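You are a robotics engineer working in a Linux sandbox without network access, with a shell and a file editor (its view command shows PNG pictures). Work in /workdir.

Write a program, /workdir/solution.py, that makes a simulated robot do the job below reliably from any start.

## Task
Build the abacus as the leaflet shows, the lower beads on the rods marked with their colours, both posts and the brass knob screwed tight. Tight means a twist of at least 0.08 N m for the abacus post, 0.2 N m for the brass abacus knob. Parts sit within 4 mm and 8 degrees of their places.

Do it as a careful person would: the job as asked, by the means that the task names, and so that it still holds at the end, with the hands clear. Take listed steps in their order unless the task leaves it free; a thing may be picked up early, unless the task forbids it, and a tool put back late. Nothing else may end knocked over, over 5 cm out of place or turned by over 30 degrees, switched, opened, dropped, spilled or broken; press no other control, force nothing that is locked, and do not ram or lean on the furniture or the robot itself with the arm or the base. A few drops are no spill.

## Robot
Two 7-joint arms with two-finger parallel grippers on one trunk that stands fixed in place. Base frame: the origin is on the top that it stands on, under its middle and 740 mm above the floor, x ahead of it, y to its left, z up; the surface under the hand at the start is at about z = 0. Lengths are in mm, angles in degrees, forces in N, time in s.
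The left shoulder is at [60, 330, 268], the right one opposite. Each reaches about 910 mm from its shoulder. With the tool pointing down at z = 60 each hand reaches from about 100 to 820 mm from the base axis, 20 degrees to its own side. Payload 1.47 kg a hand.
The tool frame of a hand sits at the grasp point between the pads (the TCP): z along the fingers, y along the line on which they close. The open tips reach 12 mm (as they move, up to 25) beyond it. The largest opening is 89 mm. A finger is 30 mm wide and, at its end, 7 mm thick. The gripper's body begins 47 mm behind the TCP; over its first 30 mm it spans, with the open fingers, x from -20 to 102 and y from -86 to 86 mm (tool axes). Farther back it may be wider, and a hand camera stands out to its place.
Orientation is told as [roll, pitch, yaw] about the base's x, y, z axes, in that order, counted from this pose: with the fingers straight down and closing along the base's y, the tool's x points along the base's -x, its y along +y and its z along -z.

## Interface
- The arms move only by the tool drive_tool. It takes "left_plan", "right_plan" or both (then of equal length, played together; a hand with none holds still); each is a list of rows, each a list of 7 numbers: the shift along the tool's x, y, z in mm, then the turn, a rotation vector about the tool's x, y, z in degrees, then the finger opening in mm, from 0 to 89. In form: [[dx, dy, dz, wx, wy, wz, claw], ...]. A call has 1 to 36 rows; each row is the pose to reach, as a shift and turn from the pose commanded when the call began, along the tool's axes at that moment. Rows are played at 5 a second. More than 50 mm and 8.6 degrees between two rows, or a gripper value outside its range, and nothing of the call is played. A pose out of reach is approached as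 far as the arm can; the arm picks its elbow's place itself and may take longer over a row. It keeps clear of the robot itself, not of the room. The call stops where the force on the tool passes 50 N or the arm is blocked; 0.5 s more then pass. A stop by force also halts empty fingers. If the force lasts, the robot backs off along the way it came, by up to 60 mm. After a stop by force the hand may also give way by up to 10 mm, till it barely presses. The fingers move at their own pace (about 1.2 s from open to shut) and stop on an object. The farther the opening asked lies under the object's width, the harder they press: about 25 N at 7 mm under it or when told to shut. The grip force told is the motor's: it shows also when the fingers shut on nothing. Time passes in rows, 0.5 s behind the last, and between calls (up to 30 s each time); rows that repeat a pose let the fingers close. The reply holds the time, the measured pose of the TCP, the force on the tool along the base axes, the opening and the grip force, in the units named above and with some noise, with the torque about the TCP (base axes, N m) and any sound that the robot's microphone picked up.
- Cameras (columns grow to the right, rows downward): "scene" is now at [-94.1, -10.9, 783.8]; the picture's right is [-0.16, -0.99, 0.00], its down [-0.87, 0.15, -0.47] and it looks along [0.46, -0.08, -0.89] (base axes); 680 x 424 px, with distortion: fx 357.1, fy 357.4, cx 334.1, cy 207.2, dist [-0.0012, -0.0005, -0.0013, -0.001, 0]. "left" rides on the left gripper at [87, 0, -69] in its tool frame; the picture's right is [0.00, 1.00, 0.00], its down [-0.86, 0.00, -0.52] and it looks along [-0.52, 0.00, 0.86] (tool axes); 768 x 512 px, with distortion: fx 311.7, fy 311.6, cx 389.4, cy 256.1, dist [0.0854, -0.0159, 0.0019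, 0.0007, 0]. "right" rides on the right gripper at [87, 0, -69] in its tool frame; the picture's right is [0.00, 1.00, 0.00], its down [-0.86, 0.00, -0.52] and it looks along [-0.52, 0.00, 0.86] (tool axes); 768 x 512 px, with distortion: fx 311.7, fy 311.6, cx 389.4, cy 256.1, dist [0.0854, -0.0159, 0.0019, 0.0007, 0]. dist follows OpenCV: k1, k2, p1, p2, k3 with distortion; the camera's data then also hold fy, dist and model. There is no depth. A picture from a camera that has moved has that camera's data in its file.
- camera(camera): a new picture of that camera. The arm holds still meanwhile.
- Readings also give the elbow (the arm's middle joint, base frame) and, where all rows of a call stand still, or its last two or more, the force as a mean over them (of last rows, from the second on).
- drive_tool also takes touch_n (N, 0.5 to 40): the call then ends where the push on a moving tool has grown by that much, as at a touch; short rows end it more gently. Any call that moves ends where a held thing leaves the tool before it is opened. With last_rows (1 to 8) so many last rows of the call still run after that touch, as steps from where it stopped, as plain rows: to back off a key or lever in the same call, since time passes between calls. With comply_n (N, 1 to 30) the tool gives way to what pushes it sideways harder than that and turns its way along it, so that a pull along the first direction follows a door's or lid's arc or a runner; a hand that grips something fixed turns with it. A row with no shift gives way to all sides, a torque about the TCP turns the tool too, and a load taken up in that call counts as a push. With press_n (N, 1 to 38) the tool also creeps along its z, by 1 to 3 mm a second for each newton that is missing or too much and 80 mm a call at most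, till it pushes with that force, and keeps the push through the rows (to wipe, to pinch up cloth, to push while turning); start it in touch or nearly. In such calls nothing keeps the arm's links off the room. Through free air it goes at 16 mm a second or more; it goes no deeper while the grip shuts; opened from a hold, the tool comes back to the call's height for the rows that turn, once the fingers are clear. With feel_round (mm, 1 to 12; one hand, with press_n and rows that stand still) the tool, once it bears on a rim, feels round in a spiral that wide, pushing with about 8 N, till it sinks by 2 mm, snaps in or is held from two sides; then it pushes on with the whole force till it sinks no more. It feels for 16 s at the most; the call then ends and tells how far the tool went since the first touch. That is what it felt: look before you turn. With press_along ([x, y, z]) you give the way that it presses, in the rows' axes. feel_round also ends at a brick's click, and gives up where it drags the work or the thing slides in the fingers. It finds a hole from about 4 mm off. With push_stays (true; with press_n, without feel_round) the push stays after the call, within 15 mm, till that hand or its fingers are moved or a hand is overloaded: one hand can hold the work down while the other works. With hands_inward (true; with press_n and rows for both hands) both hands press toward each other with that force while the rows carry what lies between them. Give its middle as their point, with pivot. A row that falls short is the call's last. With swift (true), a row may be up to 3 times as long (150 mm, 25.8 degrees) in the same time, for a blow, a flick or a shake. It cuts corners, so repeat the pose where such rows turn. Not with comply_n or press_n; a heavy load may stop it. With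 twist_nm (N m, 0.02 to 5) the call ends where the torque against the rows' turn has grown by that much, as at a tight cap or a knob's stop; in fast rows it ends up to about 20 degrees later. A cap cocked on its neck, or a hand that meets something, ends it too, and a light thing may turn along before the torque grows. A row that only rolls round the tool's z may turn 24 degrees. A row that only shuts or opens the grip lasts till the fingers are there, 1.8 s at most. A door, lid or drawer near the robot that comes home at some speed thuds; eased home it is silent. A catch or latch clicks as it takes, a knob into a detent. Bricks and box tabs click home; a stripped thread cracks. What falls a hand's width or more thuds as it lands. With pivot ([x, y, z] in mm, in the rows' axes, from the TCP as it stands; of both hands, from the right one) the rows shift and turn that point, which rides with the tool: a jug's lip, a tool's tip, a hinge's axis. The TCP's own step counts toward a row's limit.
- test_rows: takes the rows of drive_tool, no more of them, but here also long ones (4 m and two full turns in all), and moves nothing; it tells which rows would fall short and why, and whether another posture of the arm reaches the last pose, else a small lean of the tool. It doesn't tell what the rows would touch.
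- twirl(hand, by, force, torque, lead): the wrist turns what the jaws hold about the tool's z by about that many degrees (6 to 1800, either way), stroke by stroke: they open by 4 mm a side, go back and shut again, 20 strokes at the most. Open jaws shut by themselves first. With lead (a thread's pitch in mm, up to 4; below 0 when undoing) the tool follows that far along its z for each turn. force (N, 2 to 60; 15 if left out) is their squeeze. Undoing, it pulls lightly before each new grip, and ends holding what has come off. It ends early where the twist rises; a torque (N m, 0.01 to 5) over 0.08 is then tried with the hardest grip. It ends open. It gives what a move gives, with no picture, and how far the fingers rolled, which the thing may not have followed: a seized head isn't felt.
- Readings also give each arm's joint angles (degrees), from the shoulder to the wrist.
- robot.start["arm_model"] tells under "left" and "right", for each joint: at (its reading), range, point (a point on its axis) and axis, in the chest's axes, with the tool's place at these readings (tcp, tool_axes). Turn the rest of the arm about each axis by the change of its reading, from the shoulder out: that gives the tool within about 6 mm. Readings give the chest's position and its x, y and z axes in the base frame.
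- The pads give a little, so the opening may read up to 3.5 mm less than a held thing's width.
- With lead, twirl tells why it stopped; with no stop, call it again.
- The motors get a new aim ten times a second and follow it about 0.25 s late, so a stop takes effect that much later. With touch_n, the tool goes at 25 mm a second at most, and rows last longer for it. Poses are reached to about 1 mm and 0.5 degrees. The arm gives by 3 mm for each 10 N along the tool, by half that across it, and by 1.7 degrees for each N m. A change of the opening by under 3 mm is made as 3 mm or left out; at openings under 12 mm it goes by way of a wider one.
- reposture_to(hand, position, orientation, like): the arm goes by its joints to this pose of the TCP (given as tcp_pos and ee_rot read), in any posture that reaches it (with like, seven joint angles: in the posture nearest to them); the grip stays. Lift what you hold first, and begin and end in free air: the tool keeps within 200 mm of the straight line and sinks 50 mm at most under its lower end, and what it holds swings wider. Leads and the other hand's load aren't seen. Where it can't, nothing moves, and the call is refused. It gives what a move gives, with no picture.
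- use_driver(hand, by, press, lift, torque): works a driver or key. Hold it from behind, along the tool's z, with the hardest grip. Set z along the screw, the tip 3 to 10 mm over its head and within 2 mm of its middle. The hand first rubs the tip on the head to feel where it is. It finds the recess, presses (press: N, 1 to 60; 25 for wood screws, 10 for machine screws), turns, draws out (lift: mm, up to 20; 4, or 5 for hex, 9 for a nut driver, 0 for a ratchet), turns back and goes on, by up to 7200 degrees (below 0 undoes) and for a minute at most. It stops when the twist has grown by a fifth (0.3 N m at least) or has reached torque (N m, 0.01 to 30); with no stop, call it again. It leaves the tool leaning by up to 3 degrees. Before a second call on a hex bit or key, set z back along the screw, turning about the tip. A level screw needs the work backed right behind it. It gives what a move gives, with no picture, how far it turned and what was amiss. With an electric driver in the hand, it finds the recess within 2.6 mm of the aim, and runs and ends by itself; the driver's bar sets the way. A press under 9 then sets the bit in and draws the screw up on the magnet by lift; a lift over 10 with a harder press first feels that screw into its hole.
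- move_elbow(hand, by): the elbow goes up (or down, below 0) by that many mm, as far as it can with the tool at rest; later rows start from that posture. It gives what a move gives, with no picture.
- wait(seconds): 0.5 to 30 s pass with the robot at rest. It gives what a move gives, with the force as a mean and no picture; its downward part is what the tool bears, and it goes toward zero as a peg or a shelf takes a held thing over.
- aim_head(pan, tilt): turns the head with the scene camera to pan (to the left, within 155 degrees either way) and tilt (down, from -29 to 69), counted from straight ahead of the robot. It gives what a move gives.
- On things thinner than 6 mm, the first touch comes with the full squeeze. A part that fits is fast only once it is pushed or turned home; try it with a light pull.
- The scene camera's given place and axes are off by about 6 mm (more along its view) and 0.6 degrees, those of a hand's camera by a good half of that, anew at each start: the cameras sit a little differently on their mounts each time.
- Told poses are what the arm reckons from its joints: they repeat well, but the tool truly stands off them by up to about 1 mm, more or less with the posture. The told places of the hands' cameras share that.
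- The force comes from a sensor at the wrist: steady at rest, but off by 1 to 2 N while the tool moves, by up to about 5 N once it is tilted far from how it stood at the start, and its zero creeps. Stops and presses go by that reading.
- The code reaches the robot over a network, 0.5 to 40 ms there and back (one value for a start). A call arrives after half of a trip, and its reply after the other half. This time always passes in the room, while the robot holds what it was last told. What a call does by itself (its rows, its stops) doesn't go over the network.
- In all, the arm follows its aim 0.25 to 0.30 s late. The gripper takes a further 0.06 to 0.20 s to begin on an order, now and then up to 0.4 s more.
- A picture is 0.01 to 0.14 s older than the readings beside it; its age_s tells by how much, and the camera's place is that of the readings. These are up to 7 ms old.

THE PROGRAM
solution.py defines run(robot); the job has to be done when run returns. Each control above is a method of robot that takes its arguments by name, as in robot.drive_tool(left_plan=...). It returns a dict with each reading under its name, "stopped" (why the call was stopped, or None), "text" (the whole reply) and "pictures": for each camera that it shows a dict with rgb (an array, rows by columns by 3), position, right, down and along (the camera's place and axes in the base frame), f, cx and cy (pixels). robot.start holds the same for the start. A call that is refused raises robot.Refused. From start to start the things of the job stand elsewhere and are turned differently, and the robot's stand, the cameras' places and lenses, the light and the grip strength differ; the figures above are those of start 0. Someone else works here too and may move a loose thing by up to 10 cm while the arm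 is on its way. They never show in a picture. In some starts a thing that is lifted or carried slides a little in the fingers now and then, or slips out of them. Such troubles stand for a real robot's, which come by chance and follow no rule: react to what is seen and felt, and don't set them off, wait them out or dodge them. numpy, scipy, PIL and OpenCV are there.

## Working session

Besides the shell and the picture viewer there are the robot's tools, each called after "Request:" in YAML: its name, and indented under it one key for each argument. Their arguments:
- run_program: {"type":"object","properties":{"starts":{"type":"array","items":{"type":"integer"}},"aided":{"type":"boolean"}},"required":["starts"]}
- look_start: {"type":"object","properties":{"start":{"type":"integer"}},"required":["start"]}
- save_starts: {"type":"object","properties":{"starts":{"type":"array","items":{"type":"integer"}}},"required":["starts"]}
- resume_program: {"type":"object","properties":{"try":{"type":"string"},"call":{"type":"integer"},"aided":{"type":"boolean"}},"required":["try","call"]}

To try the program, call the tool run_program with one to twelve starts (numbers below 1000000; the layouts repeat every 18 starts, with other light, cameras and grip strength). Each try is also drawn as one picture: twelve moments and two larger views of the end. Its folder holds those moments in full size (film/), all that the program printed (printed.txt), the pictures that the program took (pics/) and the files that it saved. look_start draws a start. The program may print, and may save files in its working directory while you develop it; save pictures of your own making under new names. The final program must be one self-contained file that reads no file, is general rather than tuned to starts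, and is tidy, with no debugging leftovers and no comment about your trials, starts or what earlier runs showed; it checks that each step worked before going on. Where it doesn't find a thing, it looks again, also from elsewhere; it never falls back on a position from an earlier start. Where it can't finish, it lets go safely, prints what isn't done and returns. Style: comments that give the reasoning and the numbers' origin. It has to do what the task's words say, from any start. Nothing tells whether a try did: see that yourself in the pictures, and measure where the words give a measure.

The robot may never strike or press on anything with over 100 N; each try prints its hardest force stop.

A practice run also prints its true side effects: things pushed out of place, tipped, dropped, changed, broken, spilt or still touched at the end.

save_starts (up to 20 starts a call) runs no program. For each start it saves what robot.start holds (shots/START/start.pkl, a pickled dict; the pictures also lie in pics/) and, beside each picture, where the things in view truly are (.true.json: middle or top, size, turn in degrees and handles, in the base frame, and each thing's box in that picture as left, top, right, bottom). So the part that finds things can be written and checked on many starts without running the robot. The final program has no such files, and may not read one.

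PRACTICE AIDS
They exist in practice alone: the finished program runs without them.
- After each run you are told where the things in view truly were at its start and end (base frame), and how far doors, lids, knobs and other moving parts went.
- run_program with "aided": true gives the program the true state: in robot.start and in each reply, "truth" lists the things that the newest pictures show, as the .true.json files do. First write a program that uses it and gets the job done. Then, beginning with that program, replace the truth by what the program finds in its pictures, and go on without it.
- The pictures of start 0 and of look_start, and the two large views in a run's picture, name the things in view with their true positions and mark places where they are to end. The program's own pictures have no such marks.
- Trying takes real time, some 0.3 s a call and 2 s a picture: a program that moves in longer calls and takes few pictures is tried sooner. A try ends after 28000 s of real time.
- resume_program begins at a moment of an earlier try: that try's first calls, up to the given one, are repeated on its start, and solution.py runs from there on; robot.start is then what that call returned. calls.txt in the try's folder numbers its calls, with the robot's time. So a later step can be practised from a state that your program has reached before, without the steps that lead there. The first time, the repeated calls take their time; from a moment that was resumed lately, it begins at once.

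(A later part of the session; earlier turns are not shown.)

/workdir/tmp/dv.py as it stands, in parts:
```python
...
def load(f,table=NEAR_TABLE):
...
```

```bash
cd /workdir; cat src/c2_bench.py tmp/dv.py dev/e7.py
```

```text
# ------------------------------------------------------------------------- what stands where

class Part:
    def __init__(self, kind, pose, error):
        self.kind, self.pose, self.error = kind, pose, error
        self.shape = SHAPES[kind]


def find_sheet(views, sheet, tone, xs, ys, band):
    """The place of a large flat rectangle, by the tone just inside and just outside its rim."""
    own, half, _ = sheet
    a = np.arange(0, 2 * np.pi, .1)
    way = np.zeros((len(a), 3))
    way[:, half > 1] = np.clip(1.5 * np.stack([np.cos(a), np.sin(a)], 1), -1, 1)
    grid = np.stack(np.meshgrid(xs, ys, [0.]), -1).reshape(-1, 1, 3)
    score = 0
    for view in views:
        inner, outer = (view.project(grid + own(way * (half + k * band))) for k in (-1, 1))
        contrast = view.sample(view.tones[tone], inner) - view.sample(view.tones[tone], outer)
        score = score + (contrast * view.sample(view.free, inner) * view.sample(view.free, outer)).mean(1)
    if score.max() < .15 * len(views):
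        return None
    return fit([(corners(sheet), tone)], Pose(grid[score.argmax(), 0]), views, [20, 20, 0, 0, 0, 2], 8)[0]


class Bench:
    """The room and the parts, as last seen."""

    def __init__(self, shoulders):
        self.shoulders = shoulders
        self.table = NEAR_TABLE
        self.leaflet = self.base = self.stand = None
        self.loose = []         # parts on the table or in the stand
        self.built = []         # (kind, pose in the base's axes) of what is mounted

    def find_room(self, views):
        top = find_sheet(views, block(*2 * TABLE_HALF, 0, 0), 'top',
                         np.arange(100, 520, 12), np.arange(-400, 400, 12), 25)
        if top is not None:
            self.table = top, TABLE_HALF
        self.leaflet = find_sheet(views, LEAFLET, 'white', np.arange(300, 800, 8), np.arange(-500, 500, 8), 12)
        return top is not None

    def trunk(self, margin):
        solids = Solids().add(Pose(), MAST, margin)
        for shoulder in self.shoulders:
            solids.add(flat(*shoulder[:2]), COLUMN, margin)
        return solids

    def furniture(self, margin):
        solids = Solids()
        if self.leaflet is not None:
            own, half, _ = LEAFLET      # thickened backward, to take in its rear flap
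            solids.add(self.leaflet, [(own @ Pose([50, 0, 0]), half + [50, 0, 0], 0.)], margin + 6)
        if self.stand is not None:
            solids.add(self.stand, [block(112, 42, 0, 20)], margin / 3)
        return solids

    def walls(self):
        """The panelling stands close behind the table; at the sides there is a gap of about 100."""
        pose, (x, y) = self.table
        return Solids().add(pose, [block(400, 4000, -50, 2000, x=x + 200)]
                            + [block(4000, 400, -50, 2000, y=side * (y + 285)) for side in (-1, 1)], 10)

    def abacus(self, margin):
        solids = Solids()
        if self.base is not None:
            solids.add(self.base, BASE_PRISMS, margin)
            for kind, seat in self.built:
                solids.add(self.base @ seat, SHAPES[kind].prisms, margin)
        return solids

    def obstacles(self, but=None, wide=0.):
        """All that the hand must clear; wide adds to the margins of what is tall."""
        items = self.trunk(12).items + self.furniture(8 + wide).items + self.walls().items
        solids = Solids(items + self.abacus(4 + wide).items)
        for part in self.loose:
            if part is not but:
                solids.add(part.pose, part.shape.prisms, 2 + min(part.error, 4) + wide * (part.kind == 'post'))
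        return solids

    def on_table(self, point, inset=0.):
        pose, half = self.table
        return (np.abs(pose.inv()(point)[..., :2]) < half - inset).all(-1)

    def refit_base(self, view, pose, reach=6):
        """The base's pose from one view, starting nearby, and how well that view bears it out."""
        pose, support, _ = fit(PLATE_PIECES, pose, [view], ON_TABLE, reach)
        labels = fit(PLATE_PIECES[1:], pose, [view], np.zeros(6), 2)[1]
        return fit(PLATE_PIECES + ROD_PIECES, pose, [view], ON_TABLE, 2.5)[0], (support + labels) / 2

    def find_base(self, view, centre, span):
        """Searches a stretch of the table for the base.  Only the labels tell its ends apart."""
        best = None, 0.
        for _, pose in scan(view, 'black', (220, 90, 12, [12]), centre, span, 6, range(0, 180, 9), .25)[:3]:
            if self.on_table(pose.p) and self.trunk(0).distance(pose.p[None])[0] > 30:
                for shift, turn in itertools.product((0, -9, 9), (0, 180)):
                    if best[1] < .8:
                        found = self.refit_base(view, pose @ flat(shift, 0, turn), 9)
                        best = max(best, found, key=lambda pair: pair[1])
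        return best

    def label_colours(self, views):
        """Which colour is marked before each rod."""
        spots = np.stack(np.meshgrid(np.linspace(-15, 15, 7), np.linspace(-8, 8, 5), [0.]), -1).reshape(-1, 3)

        def shown(label, colour):
            return sum(v.sample(v.tones[colour], v.project((self.base @ label[0])(spots))[None]).mean() for v in views)
        return max(itertools.permutations(COLOURS[:3]), key=lambda order: sum(map(shown, LABELS, order)))

    def detect(self, view, kinds, centre, span):
        """The loose parts in a view, from a coarse scan that an outline fit then has to bear out."""
        screens = Solids(self.trunk(0).items + self.furniture(0).items + self.abacus(0).items[:2])
        stacks = Solids(self.abacus(2).items[5:])
        found = []
        for kind in kinds:
            shape = SHAPES[kind]
            long = kind in ('beam', 'rail')
            for score, pose in scan(view, shape.tone, shape.stencil, centre, span, 4.5 if long else 3,
                                    range(0, 180, 6) if long else (0,), .3)[:10]:
                middle = pose.p + np.mean(shape.stencil[3]) * UP
                way = middle - view.pose.p
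                if not self.on_table(pose(corners(shape.prisms[0]))).all() or -way[2] < .33 * norm(way):     # too slanting to judge
                    continue
                if screens.hide(view.pose.p, middle) or stacks.hide(view.pose.p, middle):
                    continue
                pose = pose.moved(POST_IN_STAND * UP * (kind == 'post'))
                scale = norm(way) / view.focal[0]       # mm per pixel
                pieces = [piece for piece in shape.pieces if piece[1]]
                pose, support, _ = fit(pieces, pose, [view], ON_TABLE[:5] + [6 * long], max(3, (14 if kind == 'post' else 7) / scale))
                LOG.append((kind,pose,score,support,scale))
                if support > .5 and support + score > 1.15:
                    found.append((support + score, Part(kind, pose, view.error + scale * norm(way) / -way[2])))
        parts = []
        for _, part in sorted(found, key=lambda pair: -pair[0]):
            if not any(self.same(part, other, 25) for other in parts):
                parts.append(part)
        return parts

    @staticmethod
    def same(part, other, within):
        return part.shape.tone == other.shape.tone and norm((part.pose.p - other.pose.p)[:2]) < within

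    def observe(self, view, kinds, centre=None, span=None):
        """Brings the loose parts up to date from a view; returns those that it shows."""
        if centre is None:
            centre, span = self.table[0].p[:2], self.table[1]
        shown = []
        for part in self.detect(view, kinds, centre, span):
            old = min((x for x in self.loose if x not in shown and self.same(part, x, 14 + part.error + x.error)),
                      key=lambda x: norm(x.pose.p - part.pose.p), default=None)
            if old is None:
                self.loose.append(part)
            elif part.error < 1.3 * old.error or norm(part.pose.p - old.pose.p) > 2 * (part.error + old.error):
                vars(old).update(vars(part))
            shown.append(old or part)
        # A part is gone where its place shows bare table.
        for part in [x for x in self.loose if x not in shown and view.error < 6]:
            spots = np.array([(x, y, z) for x in (-5, 0, 5) for y in (-5, 0, 5) for z in part.shape.stencil[3]])
            pixels = view.project(part.pose(spots))[None]
            if view.sample(view.free * view.tones['table'], pixels).mean() > .75:
                self.loose.remove(part)
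        posts = [part.pose.p for part in self.loose if part.kind == 'post']
        for a, b in itertools.combinations(posts, 2):
            if abs(norm(a - b) - 60) < 8:
                self.stand = flat(*(a + b)[:2] / 2, np.degrees(np.arctan2(*(a - b)[1::-1])))
        return shown

import pickle,sys,glob,os,time
for f in ('a_geom','b_vision','c_arm'): exec(open(f'/workdir/src/{f}.py').read())
np.set_printoptions(suppress=True,precision=2,linewidth=160)
S0=pickle.load(open('/workdir/shots/0/start.pkl','rb'))
CH={h:Chain(S0['arm_model'][h],np.array(S0['chest position'])) for h in('left','right')}
def toolpose(r,h): return Pose(r[h+'_tcp_pos'],Rotation.from_euler('xyz',r[h+'_ee_rot'],degrees=True).as_matrix()@DOWN)
def load(f,table=NEAR_TABLE):
    d=pickle.load(open(f,'rb')); v=View(d['pic'],table); r=d['read']; C=[];Rr=[]
    if 'left_tcp_pos' in r:
      for h in CH:
        own=np.linalg.norm(v.pose.p-r[h+'_tcp_pos'])<130
        hb=hand_balls(r[h+'_finger_gap'])
        if own: hb=hb[:-len(HAND_BALLS)]
        c,rad=CH[h].balls(r[h+'_joint angles'],hb); C.append(c[0]); Rr.append(rad+1.5)
      C=np.vstack(C); Rr=np.concatenate(Rr); k=np.linalg.norm(C-v.pose.p,axis=1)>Rr; C=C[k]; Rr=Rr[k]
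    else: C=np.zeros((0,3)); Rr=np.zeros(0)
    return v.prepare((C,Rr))
COL={'red':(0,0,255),'green':(0,200,0),'blue':(255,60,0),'yellow':(0,230,255),'white':(255,255,255),'dark':(0,0,0),'table':(110,130,140)}
def classes(v):
    im=sum(v.tones[k][...,None]*np.array(c) for k,c in COL.items()); im=im*(v.free[...,None])+(1-v.free[...,None])*(im*.5+np.array([100,0,100]))
    return im.clip(0,255).astype(np.uint8)
def bgr(v,g=.7): return (255*(v.rgb[:,:,::-1]/255)**g).astype(np.uint8).copy()
def draw(im,v,pieces,pose,col=(255,0,255),s=1,o=(0,0)):
    for vert,t in pieces:
        _,px,n=v.outline(vert,pose)
        for p in px: cv2.circle(im,(int(round((p[0]-o[0]+.5)*s-.5)),int(round((p[1]-o[1]+.5)*s-.5))),0 if s<2 else 1,col,-1)
def sheet(ims,out,cols=2,size=(768,512)):
    ims=[cv2.resize(i,size) if i.shape[1::-1]!=size else i for i in ims]
    while len(ims)%cols: ims.append(ims[0]*0)
    cv2.imwrite(out,np.vstack([np.hstack(ims[j:j+cols]) for j in range(0,len(ims),cols)]))
for f in ('b2_parts','c2_bench'): exec(open(f'/workdir/src/{f}.py').read())
LOG=[]
import pickle,sys
def run(robot):
    sys.stdout=open('log.txt','w')
    s=robot.start; K={h:Chain(s['arm_model'][h],np.array(s['chest position'])) for h in('left','right')}
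    st={'last':s}
    def rpy(R): return [float(x) for x in Rotation.from_matrix(R@DOWN).as_euler('xyz',degrees=True)]
    def toq(h,q):
        p,R=K[h].tool_at(q)
        try: st['last']=r=robot.reposture_to(hand=h,position=p[0].tolist(),orientation=rpy(R[0]),like=[float(x) for x in q])
        except robot.Refused as e: print('REFUSED',h,np.round(q),e); return False
        print(h,r['clock'],np.round(q),r[h+'_joint angles'],r['stopped']); return True
    def pic(c,name):
        st['last']=robot.wait(seconds=.5)
        p=robot.camera(camera=c)['pictures'][c]
        pickle.dump({'pic':p,'cam':c,'read':{k:v for k,v in st['last'].items() if k not in('pictures','truth')}},open(name+'.pkl','wb'))
    def rows(h,rr): st['last']=robot.drive_tool(**{h+'_plan':[[float(x) for x in r] for r in rr]})
    b=[t for t in s['truth'] if 'base' in t['name']][0]; pickle.dump(s['truth'],open('truth.pk','wb'))
    for h in('left','right'): toq(h,np.array([0,-25,0,85,0,120,0.]))
    for pan in(20,-20):
        robot.aim_head(pan=pan,tilt=62); pic('scene',f's{pan}')
    for h in('left','right'): pic(h,'p'+h[0])
    toq('left',PARK)
    for h in('right','left'):
        ok=False
        top=Pose([*b['centre'][:2],290],DOWN)
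        q,good=K[h].solve([Pose(top.p,rot(z=y)@DOWN) for y in range(0,360,30)])
        if good.any():
            q=q[good][0]; q[6]=-135*K[h].axes[6,2]
            if toq(h,q):
                for k in range(4):
                    if k: rows(h,[[0,0,0,0,0,22.5*j,89] for j in range(1,5)])
                    pic(h,f'c{h[0]}{k}')
                q[6]=0; toq(h,q)
        toq(h,np.array([0,-25,0,85,0,120,0.])); toq(h,PARK)
    robot.aim_head(pan=0,tilt=62); pic('scene','s0')
    sys.stdout.flush()
```

```bash
cd /workdir; cat tmp/t6.py tmp/t4.py; cat shots/0/pics/*scene*.true.json | head -c 6000
```

```text
exec(open('/workdir/tmp/dv.py').read())
MT=pickle.load(open('tmp/mounts.pk','rb'))
from collections import Counter
for dd in sorted(glob.glob('runs/009_*')):
    t0=time.time()
    B=Bench([c.shoulder for c in CH.values()]); tr=pickle.load(open(dd+'/truth.pk','rb'))
    SV=[load(f'{dd}/{n}.pkl') for n in('s20','s-20')]; B.find_room(SV)
    print(dd[-7:],B.table[0].p[:2],(B.leaflet.p-B.table[0].p)[:2],round(B.leaflet.yaw,1),round(time.time()-t0,2))
    HV=[]
    for n in('pl','pr','cl0','cl2','cr1','cr3'):
        if not os.path.exists(f'{dd}/{n}.pkl'): continue
        v=load(f'{dd}/{n}.pkl',B.table); v.error=6; v.name=n
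        if (dd,n[1]) in MT: m=MT[dd,n[1]]; v.pose=v.pose@Pose(m[0],m[1]); v.error=.5
        HV.append(v)
    r=[B.find_base(v,B.table[0].p[:2],B.table[1]) for v in SV+HV]
    print('  base',[(np.round([*p.p[:2],p.yaw]).astype(int).tolist(),round(float(s),2)) if p else None for p,s in r],tr[0]['centre'][:2],round(time.time()-t0,2))
    B.base=max(r[2:],key=lambda x:x[1])[0]; print('  ',B.label_colours(HV[2:]),end=' ')
    for v in SV+HV: print(len(B.observe(v,list(SHAPES))),end=' ')
    print(dict(Counter(p.kind for p in B.loose)),round(time.time()-t0,2))
    err=[]
    for t in tr[1:]:
        p=min(B.loose,key=lambda p:norm(p.pose.p[:2]-t['centre'][:2])); err.append(round(float(norm(p.pose.p[:2]-t['centre'][:2])),1) if p.kind in t['name'] else (t['name'],p.kind))
    print('  ',err); print('  ',[(p.kind,*p.pose.p[:2].round().tolist(),round(float(p.error),1)) for p in B.loose if p.kind in('knob','post','rail','beam') or p.error>10])
    pickle.dump((B.table,B.leaflet,B.base,B.stand,[(p.kind,p.pose,p.error) for p in B.loose]),open(dd+'/bench.pk','wb'))
exec(open('/workdir/tmp/dv.py').read())
PL=[(corners(block(219,89,0,14.3,corner=12)),'black')]+[(corners(block(34.4,20.4,16.2,16.2,x=k*44,y=-29)),'bright') for k in(-1,0,1)]
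FI=[(np.vstack([corners(drum(6.1,32,185.5,x=k*44)),corners(drum(1.5,40,192,x=k*44))]),None) for k in(-1,1)]+[(np.vstack([corners(drum(6,32,204)),corners(drum(4,32,206))]),None)]+[(corners(drum(7.1,32,32,x=k*81)),None) for k in(-1,1)]
acc=[];raw=[];out={}
for dd in sorted(glob.glob('runs/009_*')):
    b=[t for t in pickle.load(open(dd+'/truth.pk','rb')) if 'base' in t['name']][0]
    for h in'lr':
        if not os.path.exists(f'{dd}/c{h}0.pkl'): continue
        V=[load(f'{dd}/c{h}{k}.pkl') for k in range(4)]; tools=[v.pose@MOUNT.inv() for v in V]
        p=flat(*b['centre'][:2],b['yaw']); M=Pose()
        for P,re in((PL,10),(PL+FI,5),(PL+FI,3)):
            p,sup,m=fit(P,p,V,[5,5,0,0,0,3],re,[4,4,8,.5,.5,.3]); M=M.nudged(m)
            for v in V: v.pose=v.pose.nudged(m)
        out[dd,h]=(M.p,M.R,p.p,p.R)
        y,z=np.meshgrid(np.arange(-70,70,.1),np.arange(25,-25,-.1)); G=np.stack([15+0*y,y,z],-1)
        g=np.mean([v.sample(v.tones['dark'],v.project(t(G))) for v,t in zip(V,tools)],0)
        acc.append(g)
        row=g[int((25-6)*10)]; col=lambda yy:g[:,int((yy+70)*10)]
        ys=np.arange(-70,70,.1); cr=ys[np.flatnonzero(np.diff((row>.6).astype(int)))]
        print(dd[-7:],h,round(sup,2),cr,[round(25-np.argmax(col(k)>.6)*.1,1) for k in(-48,48)],M.p)
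pickle.dump(out,open('tmp/mounts.pk','wb'))
cv2.imwrite('tmp/a.png',(255*(1-np.mean(acc,0))).astype(np.uint8))
{"time_s": 0.0, "things": [{"name": "toy abacus base", "centre": [380.0, -98.0, 103.0], "size": [220.0, 90.0, 206.0], "yaw": -90.0, "tilt": 0, "foot_top_z": [0.0, 206.0], "box": [292, 128, 383, 202]}, {"name": "green abacus bead", "centre": [197.0, -161.0, 10.0], "size": [36.0, 34.0, 20.0], "yaw": -179.0, "tilt": 0, "foot_top_z": [0.0, 20.0], "box": [370, 235, 386, 251]}, {"name": "green abacus bead", "centre": [356.0, 79.0, 10.0], "size": [36.0, 34.0, 20.0], "yaw": -21.0, "tilt": 0, "foot_top_z": [0.0, 20.0], "box": [261, 192, 276, 206]}, {"name": "green abacus bead", "centre": [239.0, -105.0, 10.0], "size": [36.0, 34.0, 20.0], "yaw": -108.0, "tilt": 0, "foot_top_z": [0.0, 20.0], "box": [343, 223, 358, 238]}, {"name": "green abacus bead", "centre": [295.0, 263.0, 10.0], "size": [36.0, 34.0, 20.0], "yaw": 117.0, "tilt": 0, "foot_top_z": [0.0, 20.0], "box": [183, 226, 199, 241]}, {"name": "yellow abacus bead", "centre": [76.0, -198.0, 10.0], "size": [36.0, 34.0, 20.0], "yaw": -72.0, "tilt": 0, "foot_top_z": [0.0, 20.0], "box": [399, 283, 417, 301]}, {"name": "yellow abacus bead", "centre": [294.0, -21.0, 10.0], "size": [36.0, 34.0, 20.0], "yaw": 100.0, "tilt": 0, "foot_top_z": [0.0, 20.0], "box": [304, 207, 319, 222]}, {"name": "yellow abacus bead", "centre": [524.0, -153.0, 10.0], "size": [36.0, 34.0, 20.0], "yaw": -136.0, "tilt": 0, "foot_top_z": [0.0, 20.0], "box": [342, 127, 355, 139]}, {"name": "yellow abacus bead", "centre": [76.0, 222.0, 10.0], "size": [36.0, 34.0, 20.0], "yaw": 172.0, "tilt": 0, "foot_top_z": [0.0, 20.0], "box": [200, 317, 219, 336]}, {"name": "blue abacus bead", "centre": [104.0, 84.0, 10.0], "size": [36.0, 34.0, 20.0], "yaw": -24.0, "tilt":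 0, "foot_top_z": [0.0, 20.0], "box": [267, 292, 285, 311]}, {"name": "blue abacus bead", "centre": [448.0, -451.0, 10.0], "size": [36.0, 34.0, 20.0], "yaw": 137.0, "tilt": 0, "foot_top_z": [0.0, 20.0], "box": [455, 134, 469, 146]}, {"name": "blue abacus bead", "centre": [213.0, 18.0, 10.0], "size": [36.0, 34.0, 20.0], "yaw": -172.0, "tilt": 0, "foot_top_z": [0.0, 20.0], "box": [291, 241, 307, 257]}, {"name": "blue abacus bead", "centre": [379.0, 256.0, 10.0], "size": [36.0, 34.0, 20.0], "yaw": -140.0, "tilt": 0, "foot_top_z": [0.0, 20.0], "box": [186, 195, 202, 209]}, {"name": "red abacus bead", "centre": [196.0, -386.0, 10.0], "size": [36.0, 34.0, 20.0], "yaw": 123.0, "tilt": 0, "foot_top_z": [0.0, 20.0], "box": [463, 220, 480, 236]}, {"name": "red abacus bead", "centre": [142.0, 184.0, 10.0], "size": [36.0, 34.0, 20.0], "yaw": -100.0, "tilt": 0, "foot_top_z": [0.0, 20.0], "box": [219, 283, 236, 301]}, {"name": "red abacus bead", "centre": [501.0, 28.0, 10.0], "size": [36.0, 34.0, 20.0], "yaw": 97.0, "tilt": 0, "foot_top_z": [0.0, 20.0], "box": [276, 143, 290, 155]}]}
```

View /workdir/start0/pics/000_scene.png

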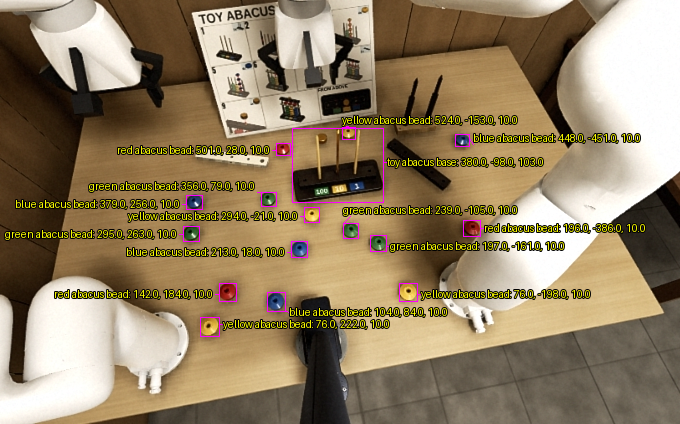

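```bash
cd /workdir; cat dev/e5.py | head -90; ls runs/006_start0 runs/008_start0; tail -c 5000 runs/006_start0/printed.txt
```

```text
def run(robot):
    b=Bot(robot); s=robot.start; T0=time.time(); print('start at',T0)
    K={h:Kin(s['arm_model'][h],np.array(s['chest position'])) for h in('left','right')}
    def toq(h,q):
        t,R,P,A=K[h].fk(q); c=b.last['clock']; q0=np.array(b.last[h+'_joint angles']); t0=time.time()
        try: r=robot.reposture_to(hand=h,position=[float(x) for x in t[0]],orientation=rpy(R[0]),like=[float(x) for x in q])
        except robot.Refused as e: print('REF',e); return False
        b.last=r; b.cmd[h]=(t[0],R[0]); print('repost',np.round(q,1),'maxdq',np.abs(q-q0).max().round(),'dt',round(r['clock']-c,1),'real',round(time.time()-t0,1),'tgt',t[0].round(1)); b.show(h); extra(r); return True
    def top(h,p,R):
        sg=1 if h=='right' else -1
        q,e=K[h].ik(np.array(p,float),R,[sg*np.degrees(np.arctan2(p[1]+sg*330,p[0]-60)),0,0,120,0,60,0]); return toq(h,q[0])
    toq('left',np.array([10,-25,0,85,0,130,0.])); toq('right',np.array([10,-25,0,85,0,130,0.]))
    for pan,tilt,n in((20,62,'sl'),(-20,62,'sr')):
        b.last=robot.aim_head(pan=pan,tilt=tilt); b.pic('scene',n)
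    b.pic('left','pl'); b.pic('right','pr')
    if abs(s['head pan, tilt'][0]+27.3)<.2:
        for pan,tilt,n in((70,10,'rl'),(150,20,'rb'),(-130,20,'rb2'),(-60,15,'rr')):
            b.last=robot.aim_head(pan=pan,tilt=tilt); b.pic('scene',n)
        b.last=robot.aim_head(pan=0,tilt=62)
        top('right',[230,-20,330],ori(200,-40)); b.pic('right','mast_a')
        top('left',[200,-150,300],ori(-100,-35)); b.pic('left','base_r')
        toq('left',np.array([10,-25,0,85,0,130,0.]))
        for yaw in (180,120,60):
            top('right',[330,-450,250],ori(yaw)); b.go('right',[330,-450,60]); print(b.last['right_elbow']); b.go('right',[330,-450,250]); print(b.last['right_elbow'])
    print('end at',time.time(),time.time()-T0)
runs/006_start0:
all_done.pkl
b_done.pkl
b_grip.pkl
b_on.pkl
b_over.pkl
beam_done.pkl
beam_grip.pkl
beam_on.pkl
beam_over.pkl
beam_pre.pkl
calls.txt
film
film.png
g_done.pkl
g_grip.pkl
g_on.pkl
g_over.pkl
pics
printed.txt
r_done.pkl
r_grip.pkl
r_on.pkl
r_over.pkl
rail_done.pkl
rail_grip.pkl
rail_on.pkl
rail_over.pkl
rail_pre.pkl
solution.py
y_done.pkl
y_grip.pkl
y_on.pkl
y_over.pkl

runs/008_start0:
calls.txt
end.pkl
film
film.png
front10.pkl
front36.pkl
front50.pkl
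front89.pkl
knob_100.pkl
knob_done.pkl
knob_grip.pkl
knob_over.pkl
knob_pre.pkl
knob_touch.pkl
log.txt
pics
printed.txt
side10.pkl
side36.pkl
solution.py
6] []
   >> {'left_mean force': [-0.17, -0.22, -0.15], 'right_mean force': [0.32, 0.04, -0.16]}
left t 352.2 pos [379.3, -98.0, 259.9] rot [0.1, 0.1, 89.7] F [-0.2, -0.2, -0.3] T [0.04, -0.01, 0.01] gap 39.6 0.1 q [83.7, 13.4, -34.2, 97.6, 8.0, 71.4, -42.6] []
left t 355.2 pos [499.6, 27.9, 260.3] rot [-0.2, 0.1, 0.1] F [-0.2, -0.2, -0.2] T [0.03, -0.03, 0.01] gap 54.4 0.1 q [64.2, 13.1, -33.5, 97.7, 7.9, 71.4, -150.9] []
left t 357.0 pos [500.1, 28.4, 49.9] rot [-0.1, 0.1, 0.3] F [-0.1, 0.0, 0.0] T [0.01, -0.02, 0.01] gap 54.4 0.0 q [59.9, 29.3, -27.3, 112.8, 19.7, 42.4, -158.8] []
left t 358.6 pos [500.0, 28.3, 26.1] rot [-0.2, 0.1, 0.3] F [-0.1, -0.3, 0.0] T [0.05, -0.01, 0.01] gap 54.4 0.0 q [58.4, 32.0, -25.3, 113.0, 21.2, 39.5, -159.8] []
left t 360.0 pos [499.9, 28.4, 26.2] rot [-0.2, 0.1, 0.3] F [-0.4, -0.3, 0.0] T [0.06, -0.05, 0.01] gap 35.5 24.9 q [58.4, 32.0, -25.3, 113.0, 21.2, 39.5, -159.8] []
   >> {'left_mean force': [-0.27, -0.25, -0.12], 'right_mean force': [0.23, 0.05, -0.19]}
left t 361.8 pos [499.7, 28.7, 259.5] rot [-0.1, 0.2, 0.3] F [-0.3, -0.5, -0.8] T [0.06, -0.04, 0.01] gap 35.5 24.9 q [62.0, 12.8, -30.9, 97.8, 7.1, 71.3, -150.3] []
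left t 363.4 pos [379.6, -98.1, 260.0] rot [-0.1, -0.1, 0.0] F [0.1, -0.4, -0.4] T [0.06, 0.02, 0.0] gap 35.5 25.0 q [76.8, 12.4, -26.3, 97.8, 5.7, 71.1, -130.8] []
left t 364.6 pos [378.6, -97.7, 239.9] rot [-0.1, 0.0, -0.1] F [-0.1, -0.4, -0.2] T [0.06, -0.02, 0.02] gap 35.5 25.0 q [76.5, 12.8, -25.7, 100.5, 6.0, 67.9, -131.0] []
STOP stopped in row 7 (left hand): the force on the tool changed by as much as was asked; the commanded pose now lies on the row's line, as far along as the tool got
left t 366.6 pos [379.7, -98.1, 229.6] rot [-0.1, 0.0, -0.1] F [-0.2, 0.2, -0.7] T [0.06, -0.04, 0.02] gap 35.5 24.9 q [76.1, 13.3, -25.3, 101.5, 6.2, 66.4, -131.2] []
   >> {'stopped': "stopped in row 7 (left hand): the force on the tool changed by as much as was asked; the commanded pose now lies on the row's line, as far along as the tool got"}
left t 368.5 pos [379.5, -98.2, 230.0] rot [-0.1, 0.0, -0.1] F [-0.4, -0.4, -0.4] T [0.05, -0.06, 0.01] gap 46.4 0.1 q [76.1, 13.3, -25.3, 101.5, 6.2, 66.4, -131.2] []
   >> {'left_mean force': [-0.41, -0.27, -0.31], 'right_mean force': [0.15, 0.01, -0.14]}
left t 369.2 pos [378.9, -97.9, 260.0] rot [-0.2, 0.0, -0.1] F [-0.3, -0.4, -0.1] T [0.07, -0.04, 0.02] gap 46.4 0.0 q [75.7, 12.1, -24.9, 97.9, 5.4, 71.0, -130.6] []
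left t 372.4 pos [386.1, 252.8, 330.9] rot [-0.1, 0.0, -0.1] F [-0.3, -0.3, -0.4] T [0.04, -0.04, 0.01] gap 46.4 0.1 q [61.2, -36.3, -34.6, 125.6, -19.6, 85.7, -146.5] []
right t 374.0 pos [397.2, -313.8, 259.9] rot [0.3, 0.0, 34.3] F [0.2, -0.1, -0.1] T [0.0, 0.02, -0.02] gap 49.6 0.1 q [-76.1, -60.1, 53.9, 133.2, 44.5, 92.1, 105.7] []
right t 376.0 pos [396.6, -313.0, 49.6] rot [0.3, 0.1, 34.2] F [0.1, -0.2, 0.0] T [0.03, 0.02, -0.01] gap 49.6 0.0 q [-81.2, -61.1, 87.7, 149.3, 72.4, 66.8, 98.4] []
right t 377.3 pos [396.8, -312.9, 26.7] rot [0.3, 0.0, 34.2] F [0.0, -0.1, 0.0] T [0.01, -0.02, -0.02] gap 49.6 0.1 q [-83.5, -60.9, 92.9, 149.3, 76.4, 64.2, 97.0] []
right t 378.8 pos [396.8, -313.1, 26.9] rot [0.3, 0.0, 34.1] F [0.3, -0.3, 0.5] T [0.02, 0.02, -0.02] gap 30.0 25.3 q [-83.6, -60.9, 92.8, 149.3, 76.4, 64.2, 96.9] []
   >> {'left_mean force': [-0.12, -0.25, -0.49], 'right_mean force': [0.16, -0.25, 0.24]}
right t 380.8 pos [396.3, -313.3, 269.2] rot [0.3, 0.0, 34.1] F [0.0, -0.3, -1.0] T [0.04, -0.01, -0.02] gap 30.0 25.2 q [-75.9, -59.5, 52.8, 132.0, 43.4, 93.0, 106.3] []
right t 382.8 pos [379.2, -97.1, 269.4] rot [0.0, -0.1, 90.0] F [0.1, -0.2, -0.7] T [0.04, -0.01, -0.02] gap 30.0 24.5 q [-54.5, -58.1, 61.7, 122.0, 48.6, 93.6, 84.0] []
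right t 383.9 pos [379.7, -97.6, 242.9] rot [0.0, -0.2, 89.8] F [0.1, -0.2, -0.8] T [0.03, 0.01, -0.01] gap 30.0 24.9 q [-53.9, -59.0, 64.2, 125.4, 50.7, 90.3, 83.4] []
STOP stopped in row 26 (right hand): the force on the tool changed by as much as was asked; the commanded pose now lies on the row's line, as far along as the tool got
right t 389.8 pos [379.9, -97.2, 206.9] rot [-0.2, 0.0, 90.2] F [1.3, 0.0, 0.3] T [0.02, -0.02, 0.05] gap 30.0 24.6 q [-53.8, -60.7, 68.2, 129.3, 54.2, 86.4, 82.1] []
   >> {'stopped': "stopped in row 26 (right hand): the force on the tool changed by as much as was asked; the commanded pose now lies on the row's line, as far along as the tool got"}
right t 391.4 pos [379.9, -97.2, 206.9] rot [-0.2, 0.0, 90.2] F [0.0, -0.2, -0.1] T [0.04, 0.0, 0.0] gap 39.6 0.1 q [-53.8, -60.7, 68.2, 129.3, 54.2, 86.4, 82.1] []
   >> {'left_mean force': [-0.14, -0.25, -0.62], 'right_mean force': [0.19, -0.18, -0.1]}
right t 392.4 pos [379.3, -99.1, 260.9] rot [-0.3, 0.0, 90.1] F [0.1, -0.2, -0.3] T [0.03, -0.01, -0.01] gap 39.6 0.0 q [-53.6, -57.9, 62.3, 123.6, 48.7, 91.7, 83.8] []
right t 396.1 pos [300.3, -98.0, 280.4] rot [0.1, -9.7, 1.0] F [0.3, 0.0, -0.3] T [0.0, 0.01, -0.01] gap 88.8 0.1 q [-37.1, -76.1, 49.4, 136.0, 50.8, 95.7, 175.2] []
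```

```bash
cd /workdir; cat dev/e3.py | head -60; tail -c 3500 runs/004_start0/printed.txt; cat dev/lib0.py; python3 -c "
import pickle;s=pickle.load(open('shots/0/start.pkl','rb'));print(s['arm_model']['left']['range'],s['arm_model']['left']['axis'],s['arm_model']['right']['axis'])"
```

```text
def extra(r):
    base={'clock','text','pictures','truth','chest position','chest axes','head pan, tilt'}
    print('   >>',{k:v for k,v in r.items() if k not in base and not k.startswith(('left_','right_')) and v is not None or 'mean' in k})
def run(robot):
    b=Bot(robot); h='right'
    b.go(h,[520,-310,260],ori(0,0),gap=40)
    b.go(h,[520,-310,168],hold=2); b.pic(h,'post_pre')
    extra(b.go(h,gap=0))
    b.pic(h,'post_grip')
    extra(b.go(h,[520,-310,200],step=8,hold=3))
    b.go(h,[520,-310,260],hold=3);b.pic(h,'post_up')
    b.go(h,[380,-260,220],hold=3);b.pic(h,'post_up2')
    extra(b.go(h,[380,-179,205],hold=3));b.pic(h,'post_over')
    extra(b.go(h,[380,-179,178],step=1,touch_n=3))
    b.pic(h,'post_touch')
    r=robot.drive_tool(right_plan=[[0,0,0,0,0,0,0]]*5,press_n=8,feel_round=4); b.last=r; b.show(h); extra(r)
    b.pic(h,'post_felt')
    for i in range(2):
        r=robot.twirl(hand=h,by=1800,force=15,torque=0.12,lead=1.0); b.last=r; b.show(h); extra(r)
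        b.pic(h,f'post_tw{i}')
    b.cmd[h]=b.meas(h)
    b.go(h,[380,-179,280],gap=30)
    b.go(h,[300,-98,280],ori(0,-10),gap=89,hold=2);b.pic(h,'post_done')
, 112.6] rot [-0.2, -39.9, 0.2] F [0.8, -0.1, -0.6] T [0.03, 0.02, 0.04] gap 88.8 0.0 q [34.9, -22.5, 18.5, 166.4, -69.7, 25.9, -64.4] []
right t 11.3 pos [298.0, -179.8, 174.2] rot [0.0, -25.0, 0.1] F [0.3, 0.2, -0.5] T [-0.03, 0.01, 0.01] gap 88.8 0.0 q [50.8, -54.4, -9.9, 172.9, -34.9, 47.5, -115.4] []
right t 13.0 pos [270.3, -330.1, 299.9] rot [0.1, -0.2, 0.0] F [0.0, 0.1, 0.1] T [-0.01, 0.0, 0.0] gap 88.8 0.1 q [47.7, -65.1, -25.9, 145.1, -23.5, 96.8, -146.9] []
right t 15.4 pos [417.5, -314.2, 100.9] rot [0.0, 0.0, 0.0] F [0.2, 0.1, 0.2] T [-0.01, 0.02, -0.01] gap 88.8 0.1 q [72.0, -24.9, -70.9, 148.2, -33.8, 45.7, -152.1] []
right t 16.8 pos [387.9, -330.0, 77.4] rot [0.0, -10.1, -0.1] F [0.5, 0.3, -0.4] T [-0.04, 0.05, -0.01] gap 88.8 0.0 q [54.5, -28.8, -64.0, 161.9, -51.7, 31.4, -143.7] []
right t 18.7 pos [451.2, -339.9, 153.7] rot [0.1, -40.1, 0.0] F [0.6, 0.0, -0.7] T [0.02, -0.02, 0.0] gap 88.8 0.1 q [35.0, -26.2, -53.0, 159.3, -103.7, 6.7, -100.8] []
right t 20.1 pos [451.2, -279.4, 153.0] rot [0.0, -40.1, 0.1] F [0.8, -0.2, -0.7] T [0.04, 0.02, 0.03] gap 88.8 0.0 q [41.0, -25.3, -44.6, 159.7, -100.6, 13.0, -91.2] []
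right t 22.1 pos [400.3, -329.4, 330.3] rot [0.2, -0.2, 0.1] F [0.2, -0.3, 0.0] T [0.04, 0.03, -0.01] gap 88.8 0.0 q [57.5, -39.6, -40.5, 124.6, -24.4, 87.6, -155.0] []
right t 24.1 pos [558.1, -329.3, 241.5] rot [0.0, 0.0, 0.0] F [-0.1, 0.0, -0.1] T [0.0, -0.03, -0.02] gap 88.8 0.1 q [110.7, -16.9, -103.5, 108.3, -17.8, 68.6, -166.7] []
right t 25.7 pos [400.2, -330.1, 330.1] rot [-0.1, -0.2, -0.1] F [-0.2, -0.1, 0.0] T [0.01, -0.01, -0.03] gap 88.8 0.1 q [60.5, -41.3, -42.0, 124.4, -26.4, 88.7, -152.9] []
left t 28.3 pos [506.5, 160.5, 100.6] rot [0.0, -0.1, 0.1] F [0.0, -0.1, -0.4] T [0.01, -0.01, 0.0] gap 88.8 0.0 q [133.6, -33.8, -107.7, 122.6, -41.1, 53.7, -130.0] []
left t 29.7 pos [481.5, 160.2, 86.1] rot [0.0, -14.9, -0.1] F [-0.1, -0.3, 0.6] T [0.05, 0.0, 0.01] gap 88.8 0.0 q [125.7, -21.2, -104.4, 139.3, -54.1, 31.4, -116.1] []
left t 31.4 pos [355.4, 79.7, 199.3] rot [0.0, 0.0, 0.0] F [0.5, -0.2, 0.3] T [0.03, 0.08, 0.0] gap 88.8 0.0 q [107.2, -30.0, -60.4, 134.9, -28.9, 64.2, -116.1] []
left t 32.9 pos [355.4, 79.3, 100.1] rot [0.1, 0.2, 0.0] F [-0.1, 0.2, -0.1] T [-0.02, -0.02, -0.01] gap 88.8 0.0 q [121.1, -19.1, -81.3, 142.8, -27.8, 43.9, -118.9] []
left t 34.4 pos [356.1, 79.1, 49.7] rot [0.1, 0.2, 0.0] F [-0.3, 0.0, 0.1] T [0.0, -0.04, 0.0] gap 88.8 0.1 q [144.3, -18.1, -107.0, 144.2, -31.5, 34.7, -116.7] []
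left t 36.0 pos [355.4, 79.0, 24.7] rot [0.1, 0.2, 0.0] F [0.0, 0.1, -0.2] T [-0.01, 0.0, 0.0] gap 49.9 0.2 q [153.2, -22.0, -117.2, 143.7, -38.9, 32.0, -111.4] []
left t 37.8 pos [355.5, 79.1, 249.7] rot [-0.1, 0.1, -0.1] F [-0.2, -0.5, 0.0] T [0.06, -0.02, -0.01] gap 88.8 0.1 q [104.3, -31.0, -54.3, 129.1, -26.0, 72.2, -117.3] []
left t 39.5 pos [386.8, 254.2, 329.9] rot [0.0, 0.2, -0.1] F [-0.1, 0.1, -0.2] T [-0.01, -0.02, 0.0] gap 88.8 0.0 q [86.4, -50.8, -46.5, 123.7, -34.3, 95.4, -131.0] []
right t 42.3 pos [520.6, -90.8, 330.3] rot [0.0, 0.0, -0.1] F [0.0, 0.0, 0.0] T [-0.01, -0.01, -0.01] gap 88.8 0.1 q [75.2, 12.8, -54.5, 90.2, 10.4, 82.4, -159.9] []
right t 45.3 pos [530.2, -89.8, 150.4] rot [0.0, 0.0, -0.1] F [-0.1, 0.1, 0.0] T [-0.02, -0.03, -0.02] gap 60.0 0.1 q [71.5, 22.9, -49.5, 109.7, 20.7, 56.7, -167.3] []
right t 46.9 pos [529.9, -88.8, 330.1] rot [0.0, -0.1, 0.0] F [0.0, 0.3, -0.2] T [-0.02, 0.0, -0.02] gap 60.0 0.1 q [72.7, 15.2, -53.5, 87.8, 12.2, 83.1, -161.3] []
import numpy as np, cv2, pickle, time
from scipy.spatial.transform import Rotation as Rot
R0=np.diag([-1.,1.,-1.])
def ori(yaw=0,pitch=0,roll=0): return Rot.from_euler('xyz',[roll,pitch,yaw],degrees=True).as_matrix()@R0
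class Bot:
    def __init__(s,robot):
        s.r=robot; s.last=robot.start; s.cmd={}; s.gap={}
        for h in('left','right'):
            s.cmd[h]=s.meas(h); s.gap[h]=min(89,s.last[h+'_finger_gap'])
        s.n=0
    def meas(s,h):
        r=s.last[h+'_ee_rot']; return np.array(s.last[h+'_tcp_pos']),ori(r[2],r[1],r[0])
    def go(s,h,p=None,R=None,gap=None,step=40,astep=8,hold=0,**kw):
        p0,Ra=s.cmd[h]
        p=p0 if p is None else np.array(p,float); R=Ra if R is None else R
        gap=s.gap[h] if gap is None else gap
        while True:
            p0,Ra=s.cmd[h]
            d=Ra.T@(p-p0); w=Rot.from_matrix(Ra.T@R).as_rotvec(degrees=True)
            n=max(1,int(np.ceil(max(np.linalg.norm(d)/step,np.linalg.norm(w)/astep))))
            m=min(n,36-hold)
            rows=[[*(d*i/n),*(w*i/n),gap] for i in range(1,m+1)]
            rows+= [rows[-1]]*hold
            rows=[[float(x) for x in r] for r in rows]
            s.last=s.r.drive_tool(**{h+'_plan':rows},**kw); s.gap[h]=gap
            s.cmd[h]=(p0+Ra@d*m/n,Ra@Rot.from_rotvec(w*m/n,degrees=True).as_matrix())
            if s.last['stopped']:
                s.cmd[h]=s.meas(h); print('STOP',s.last['stopped']); break
            if m==n: break
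        s.show(h)
        return s.last
    def show(s,h):
        l=s.last
        print(h,'t',l['clock'],'pos',l[h+'_tcp_pos'],'rot',l[h+'_ee_rot'],'F',l[h+'_force'],'T',l[h+'_wrist_torque'],'gap',l[h+'_finger_gap'],l[h+'_gripper_force'],'q',l[h+'_joint angles'],list(l['pictures']))
    def pic(s,c,name=None):
        r=s.r.camera(camera=c); p=r['pictures'][c]
        pickle.dump({'pic':p,'read':{k:v for k,v in s.last.items() if k!="pictures"}},open(f'{name or s.n}.pkl','wb')); s.n+=1
        return p
def extra(r):
    base={'clock','text','pictures','truth','chest position','chest axes','head pan, tilt'}
    print('   >>',{k:v for k,v in r.items() if k not in base and not k.startswith(('left_','right_','stopped in')) and 'joints allow' not in k and v is not None or 'mean' in k})
[[-175.0, 175.0], [-116.0, 118.0], [-175.0, 175.0], [-3.0, 181.0], [-175.0, 175.0], [-95.0, 178.0], [-175.0, 175.0]] [[0.0, 0.0, -1.0], [0.9906, 0.1368, 0.0], [0.1003, -0.7259, -0.6805], [0.6412, 0.5701, -0.5136], [-0.6946, 0.7158, -0.0727], [0.7176, 0.6964, 0.0004], [-0.0015, 0.001, 1.0]] [[0.0, 0.0, 1.0], [-0.4953, 0.8687, 0.0], [0.0284, 0.0162, 0.9995], [-0.5716, 0.8205, 0.003], [0.7741, 0.5405, -0.3295], [-0.5727, 0.8198, -0.0008], [0.0002, -0.0008, -1.0]]
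```

```bash
cd /workdir; grep -n -i "twirl\|rolled\|STOP" runs/005_start0/printed.txt runs/004_start0/printed.txt runs/008_start0/log.txt runs/008_start0/printed.txt| cut -c1-420 | head -30; grep -n twirl runs/00[458]_start0/solution.py | cut -c1-260; grep -n "twirl" runs/00[458]_start0/calls.txt | cut -c1-200; python3 -c "
import pickle,numpy as np
for f in ['runs/009_start2/cl0.pkl']:
    d=pickle.load(open(f,'rb'));print(d['read']['text']);print({k:v for k,v in d['pic'].items() if k!='rgb'})"
```

```text
runs/005_start0/printed.txt:11:STOP stopped in row 22 (right hand): the force on the tool changed by as much as was asked; the commanded pose now lies on the row's line, as far along as the tool got
runs/005_start0/printed.txt:13:   >> {'stopped': "stopped in row 22 (right hand): the force on the tool changed by as much as was asked; the commanded pose now lies on the row's line, as far along as the tool got", "right joints allow a turn about the tool's z of": [330.0, -70.0], 'stopped in row 22 (right hand)': "the force on the tool changed by as much as was asked; the commanded pose now lies on the row's line, a
runs/005_start0/printed.txt:17:   >> {'left_mean force': [0.1, -0.01, -0.2], 'right_mean force': [0.3, 0.22, -0.45], 'fingers rolled': 1210.0, 'strokes': 7}
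runs/005_start0/printed.txt:19:   >> {'stopped': 'the twist at the wrist rose to the torque asked for', 'left_mean force': [0.06, -0.08, -0.25], 'right_mean force': [0.12, 0.09, 0.09], 'fingers rolled': 403.0, 'strokes': 7}
runs/008_start0/log.txt:26:STOP stopped in row 7 (right hand): the force on the tool changed by as much as was asked; the commanded pose now lies on the row's line, as far along as the tool got
runs/008_start0/log.txt:28:   >> {'stopped': "stopped in row 7 (right hand): the force on the tool changed by as much as was asked; the commanded pose now lies on the row's line, as far along as the tool got"}
runs/008_start0/log.txt:82:   >> {'stopped': 'stopped in row 7 (right hand): the torque grew by the amount asked; the commanded pose is now the measured one'}
runs/008_start0/log.txt:115:STOP stopped in row 7 (right hand): the force on the tool changed by as much as was asked; the commanded pose now lies on the row's line, as far along as the tool got
runs/008_start0/log.txt:117:   >> {'stopped': "stopped in row 7 (right hand): the force on the tool changed by as much as was asked; the commanded pose now lies on the row's line, as far along as the tool got"}
runs/008_start0/log.txt:171:   >> {'stopped': 'stopped in row 4 (right hand): the torque grew by the amount asked; the commanded pose is now the measured one'}
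runs/008_start0/log.txt:202:STOP stopped in row 14 (right hand): the force on the tool changed by as much as was asked; the commanded pose now lies on the row's line, as far along as the tool got
runs/008_start0/log.txt:204:   >> {'stopped': "stopped in row 14 (right hand): the force on the tool changed by as much as was asked; the commanded pose now lies on the row's line, as far along as the tool got"}
runs/008_start0/log.txt:220:STOP stopped in row 10 (right hand): the force on the tool changed by as much as was asked; the commanded pose now lies on the row's line, as far along as the tool got
runs/008_start0/log.txt:222:   >> {'stopped': "stopped in row 10 (right hand): the force on the tool changed by as much as was asked; the commanded pose now lies on the row's line, as far along as the tool got"}
runs/008_start0/log.txt:296:   >> {'stopped': 'stopped in row 11 (right hand): the torque grew by the amount asked; the commanded pose is now the measured one'}
runs/005_start0/solution.py:57:        r=robot.twirl(hand=h,by=1800,force=15,torque=0.12,lead=1.0); b.last=r; b.show(h); extra(r)
runs/005_start0/calls.txt:17:17 94.4 s twirl
runs/005_start0/calls.txt:19:19 150.0 s twirl
clock: 40.4
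left_tcp_pos: [413.0, -140.2, 289.7]
left_ee_rot: [0.0, 0.1, -98.2]
left_force: [0.0, -0.1, 0.1]
left_mean force: [0.0, -0.07, 0.04]
left_wrist_torque: [0.02, 0.0, 0.0]
left_finger_gap: 88.7
left_gripper_force: 0.0
left_joint angles: [50.8, 22.8, 3.1, 77.0, -1.3, 80.4, 135.7]
left_elbow: [160.1, 203.1, 517.9]
right_tcp_pos: [326.9, -330.1, 1081.8]
right_ee_rot: [179.5, 65.1, -0.4]
right_force: [0.2, -0.1, 0.2]
right_mean force: [0.24, -0.04, 0.24]
right_wrist_torque: [0.01, 0.04, 0.04]
right_finger_gap: 88.7
right_gripper_force: 0.0
right_joint angles: [-7.8, -9.7, 3.8, 34.4, 5.6, 40.5, -2.1]
right_elbow: [63.0, -327.1, 565.9]
chest position: [-0.1, -0.1, 267.8]
chest axes: [[1.0, 0.0, 0.0], [0.0, 1.0, 0.0], [0.0, 0.0, 1.0]]
head pan, tilt: [-19.9, 62.0]
{'position': array([424.1, -54.5, 359.1]), 'right': array([ 9.896e-01, -1.441e-01, -8.000e-04]), 'down': array([-0.1231, -0.8479,  0.5157]), 'along': array([-0.0749, -0.5101, -0.8568]), 'f': 311.7, 'cx': 389.4, 'cy': 256.1, 'fy': 311.6, 'dist': array([ 0.0854, -0.0159,  0.0019,  0.0007,  0.    ]), 'model': 'radial', 'age_s': 0.05}
```

```bash
cd /workdir; ls pics | head; ls runs/005_start0 runs/004_start0 | tr '\n' ' '; grep -n "test_rows" -A3 dev/*.py | cut -c1-240 | head -20; grep -h "fall short" -r runs/*/printed.txt runs/*/log.txt | cut -c1-700 | head -5
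```

```text
runs/004_start0: base_a.pkl base_b.pkl base_c.pkl base_d.pkl base_top.pkl bead_100.pkl bead_25.pkl bead_50.pkl beam_a.pkl beam_b.pkl calls.txt film film.png knob_a.pkl pics post_a.pkl post_b.pkl post_c.pkl printed.txt rail_a.pkl rail_b.pkl solution.py  runs/005_start0: calls.txt film film.png pics post_felt.pkl post_grip.pkl post_over.pkl post_pre.pkl post_touch.pkl post_tw0.pkl post_tw1.pkl post_up.pkl post_up2.pkl printed.txt solution.py dev/e1.py:13:    print(robot.test_rows(right_plan=[[0,0,300,0,0,0,89],[0,0,900,0,0,0,89]]))
dev/e1.py-14-    r=robot.aim_head(pan=0,tilt=45); print(r['text'],list(r['pictures']))
{'stopped': None, 'text': 'right hand would fall short: row 2 (row 2: the arm is stretched; short by 415.0 mm and 0.0 degrees; no clear posture reaches the last pose from here)', 'right hand would fall short': 'row 2 (row 2: the arm is stretched; short by 415.0 mm and 0.0 degrees; no clear posture reaches the last pose from here)', 'truth': [{'name': 'toy abacus base', 'centre': [380.0, -98.0, 103.0], 'size': [220.0, 90.0, 206.0], 'yaw': -90.0, 'tilt': 0, 'foot_top_z': [0.0, 206.0]}, {'name': 'green abacus bead', 'centre': [197.0, -161.0, 10.0], 'size': [36.0, 34.0, 20.0], 'yaw': -179.0, 'tilt': 0, 'foot_top_z': [0.0, 20.0]}, {'name': 'green abacus bead', 'centre': [356.0, 79.0, 10.0], 'size
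```

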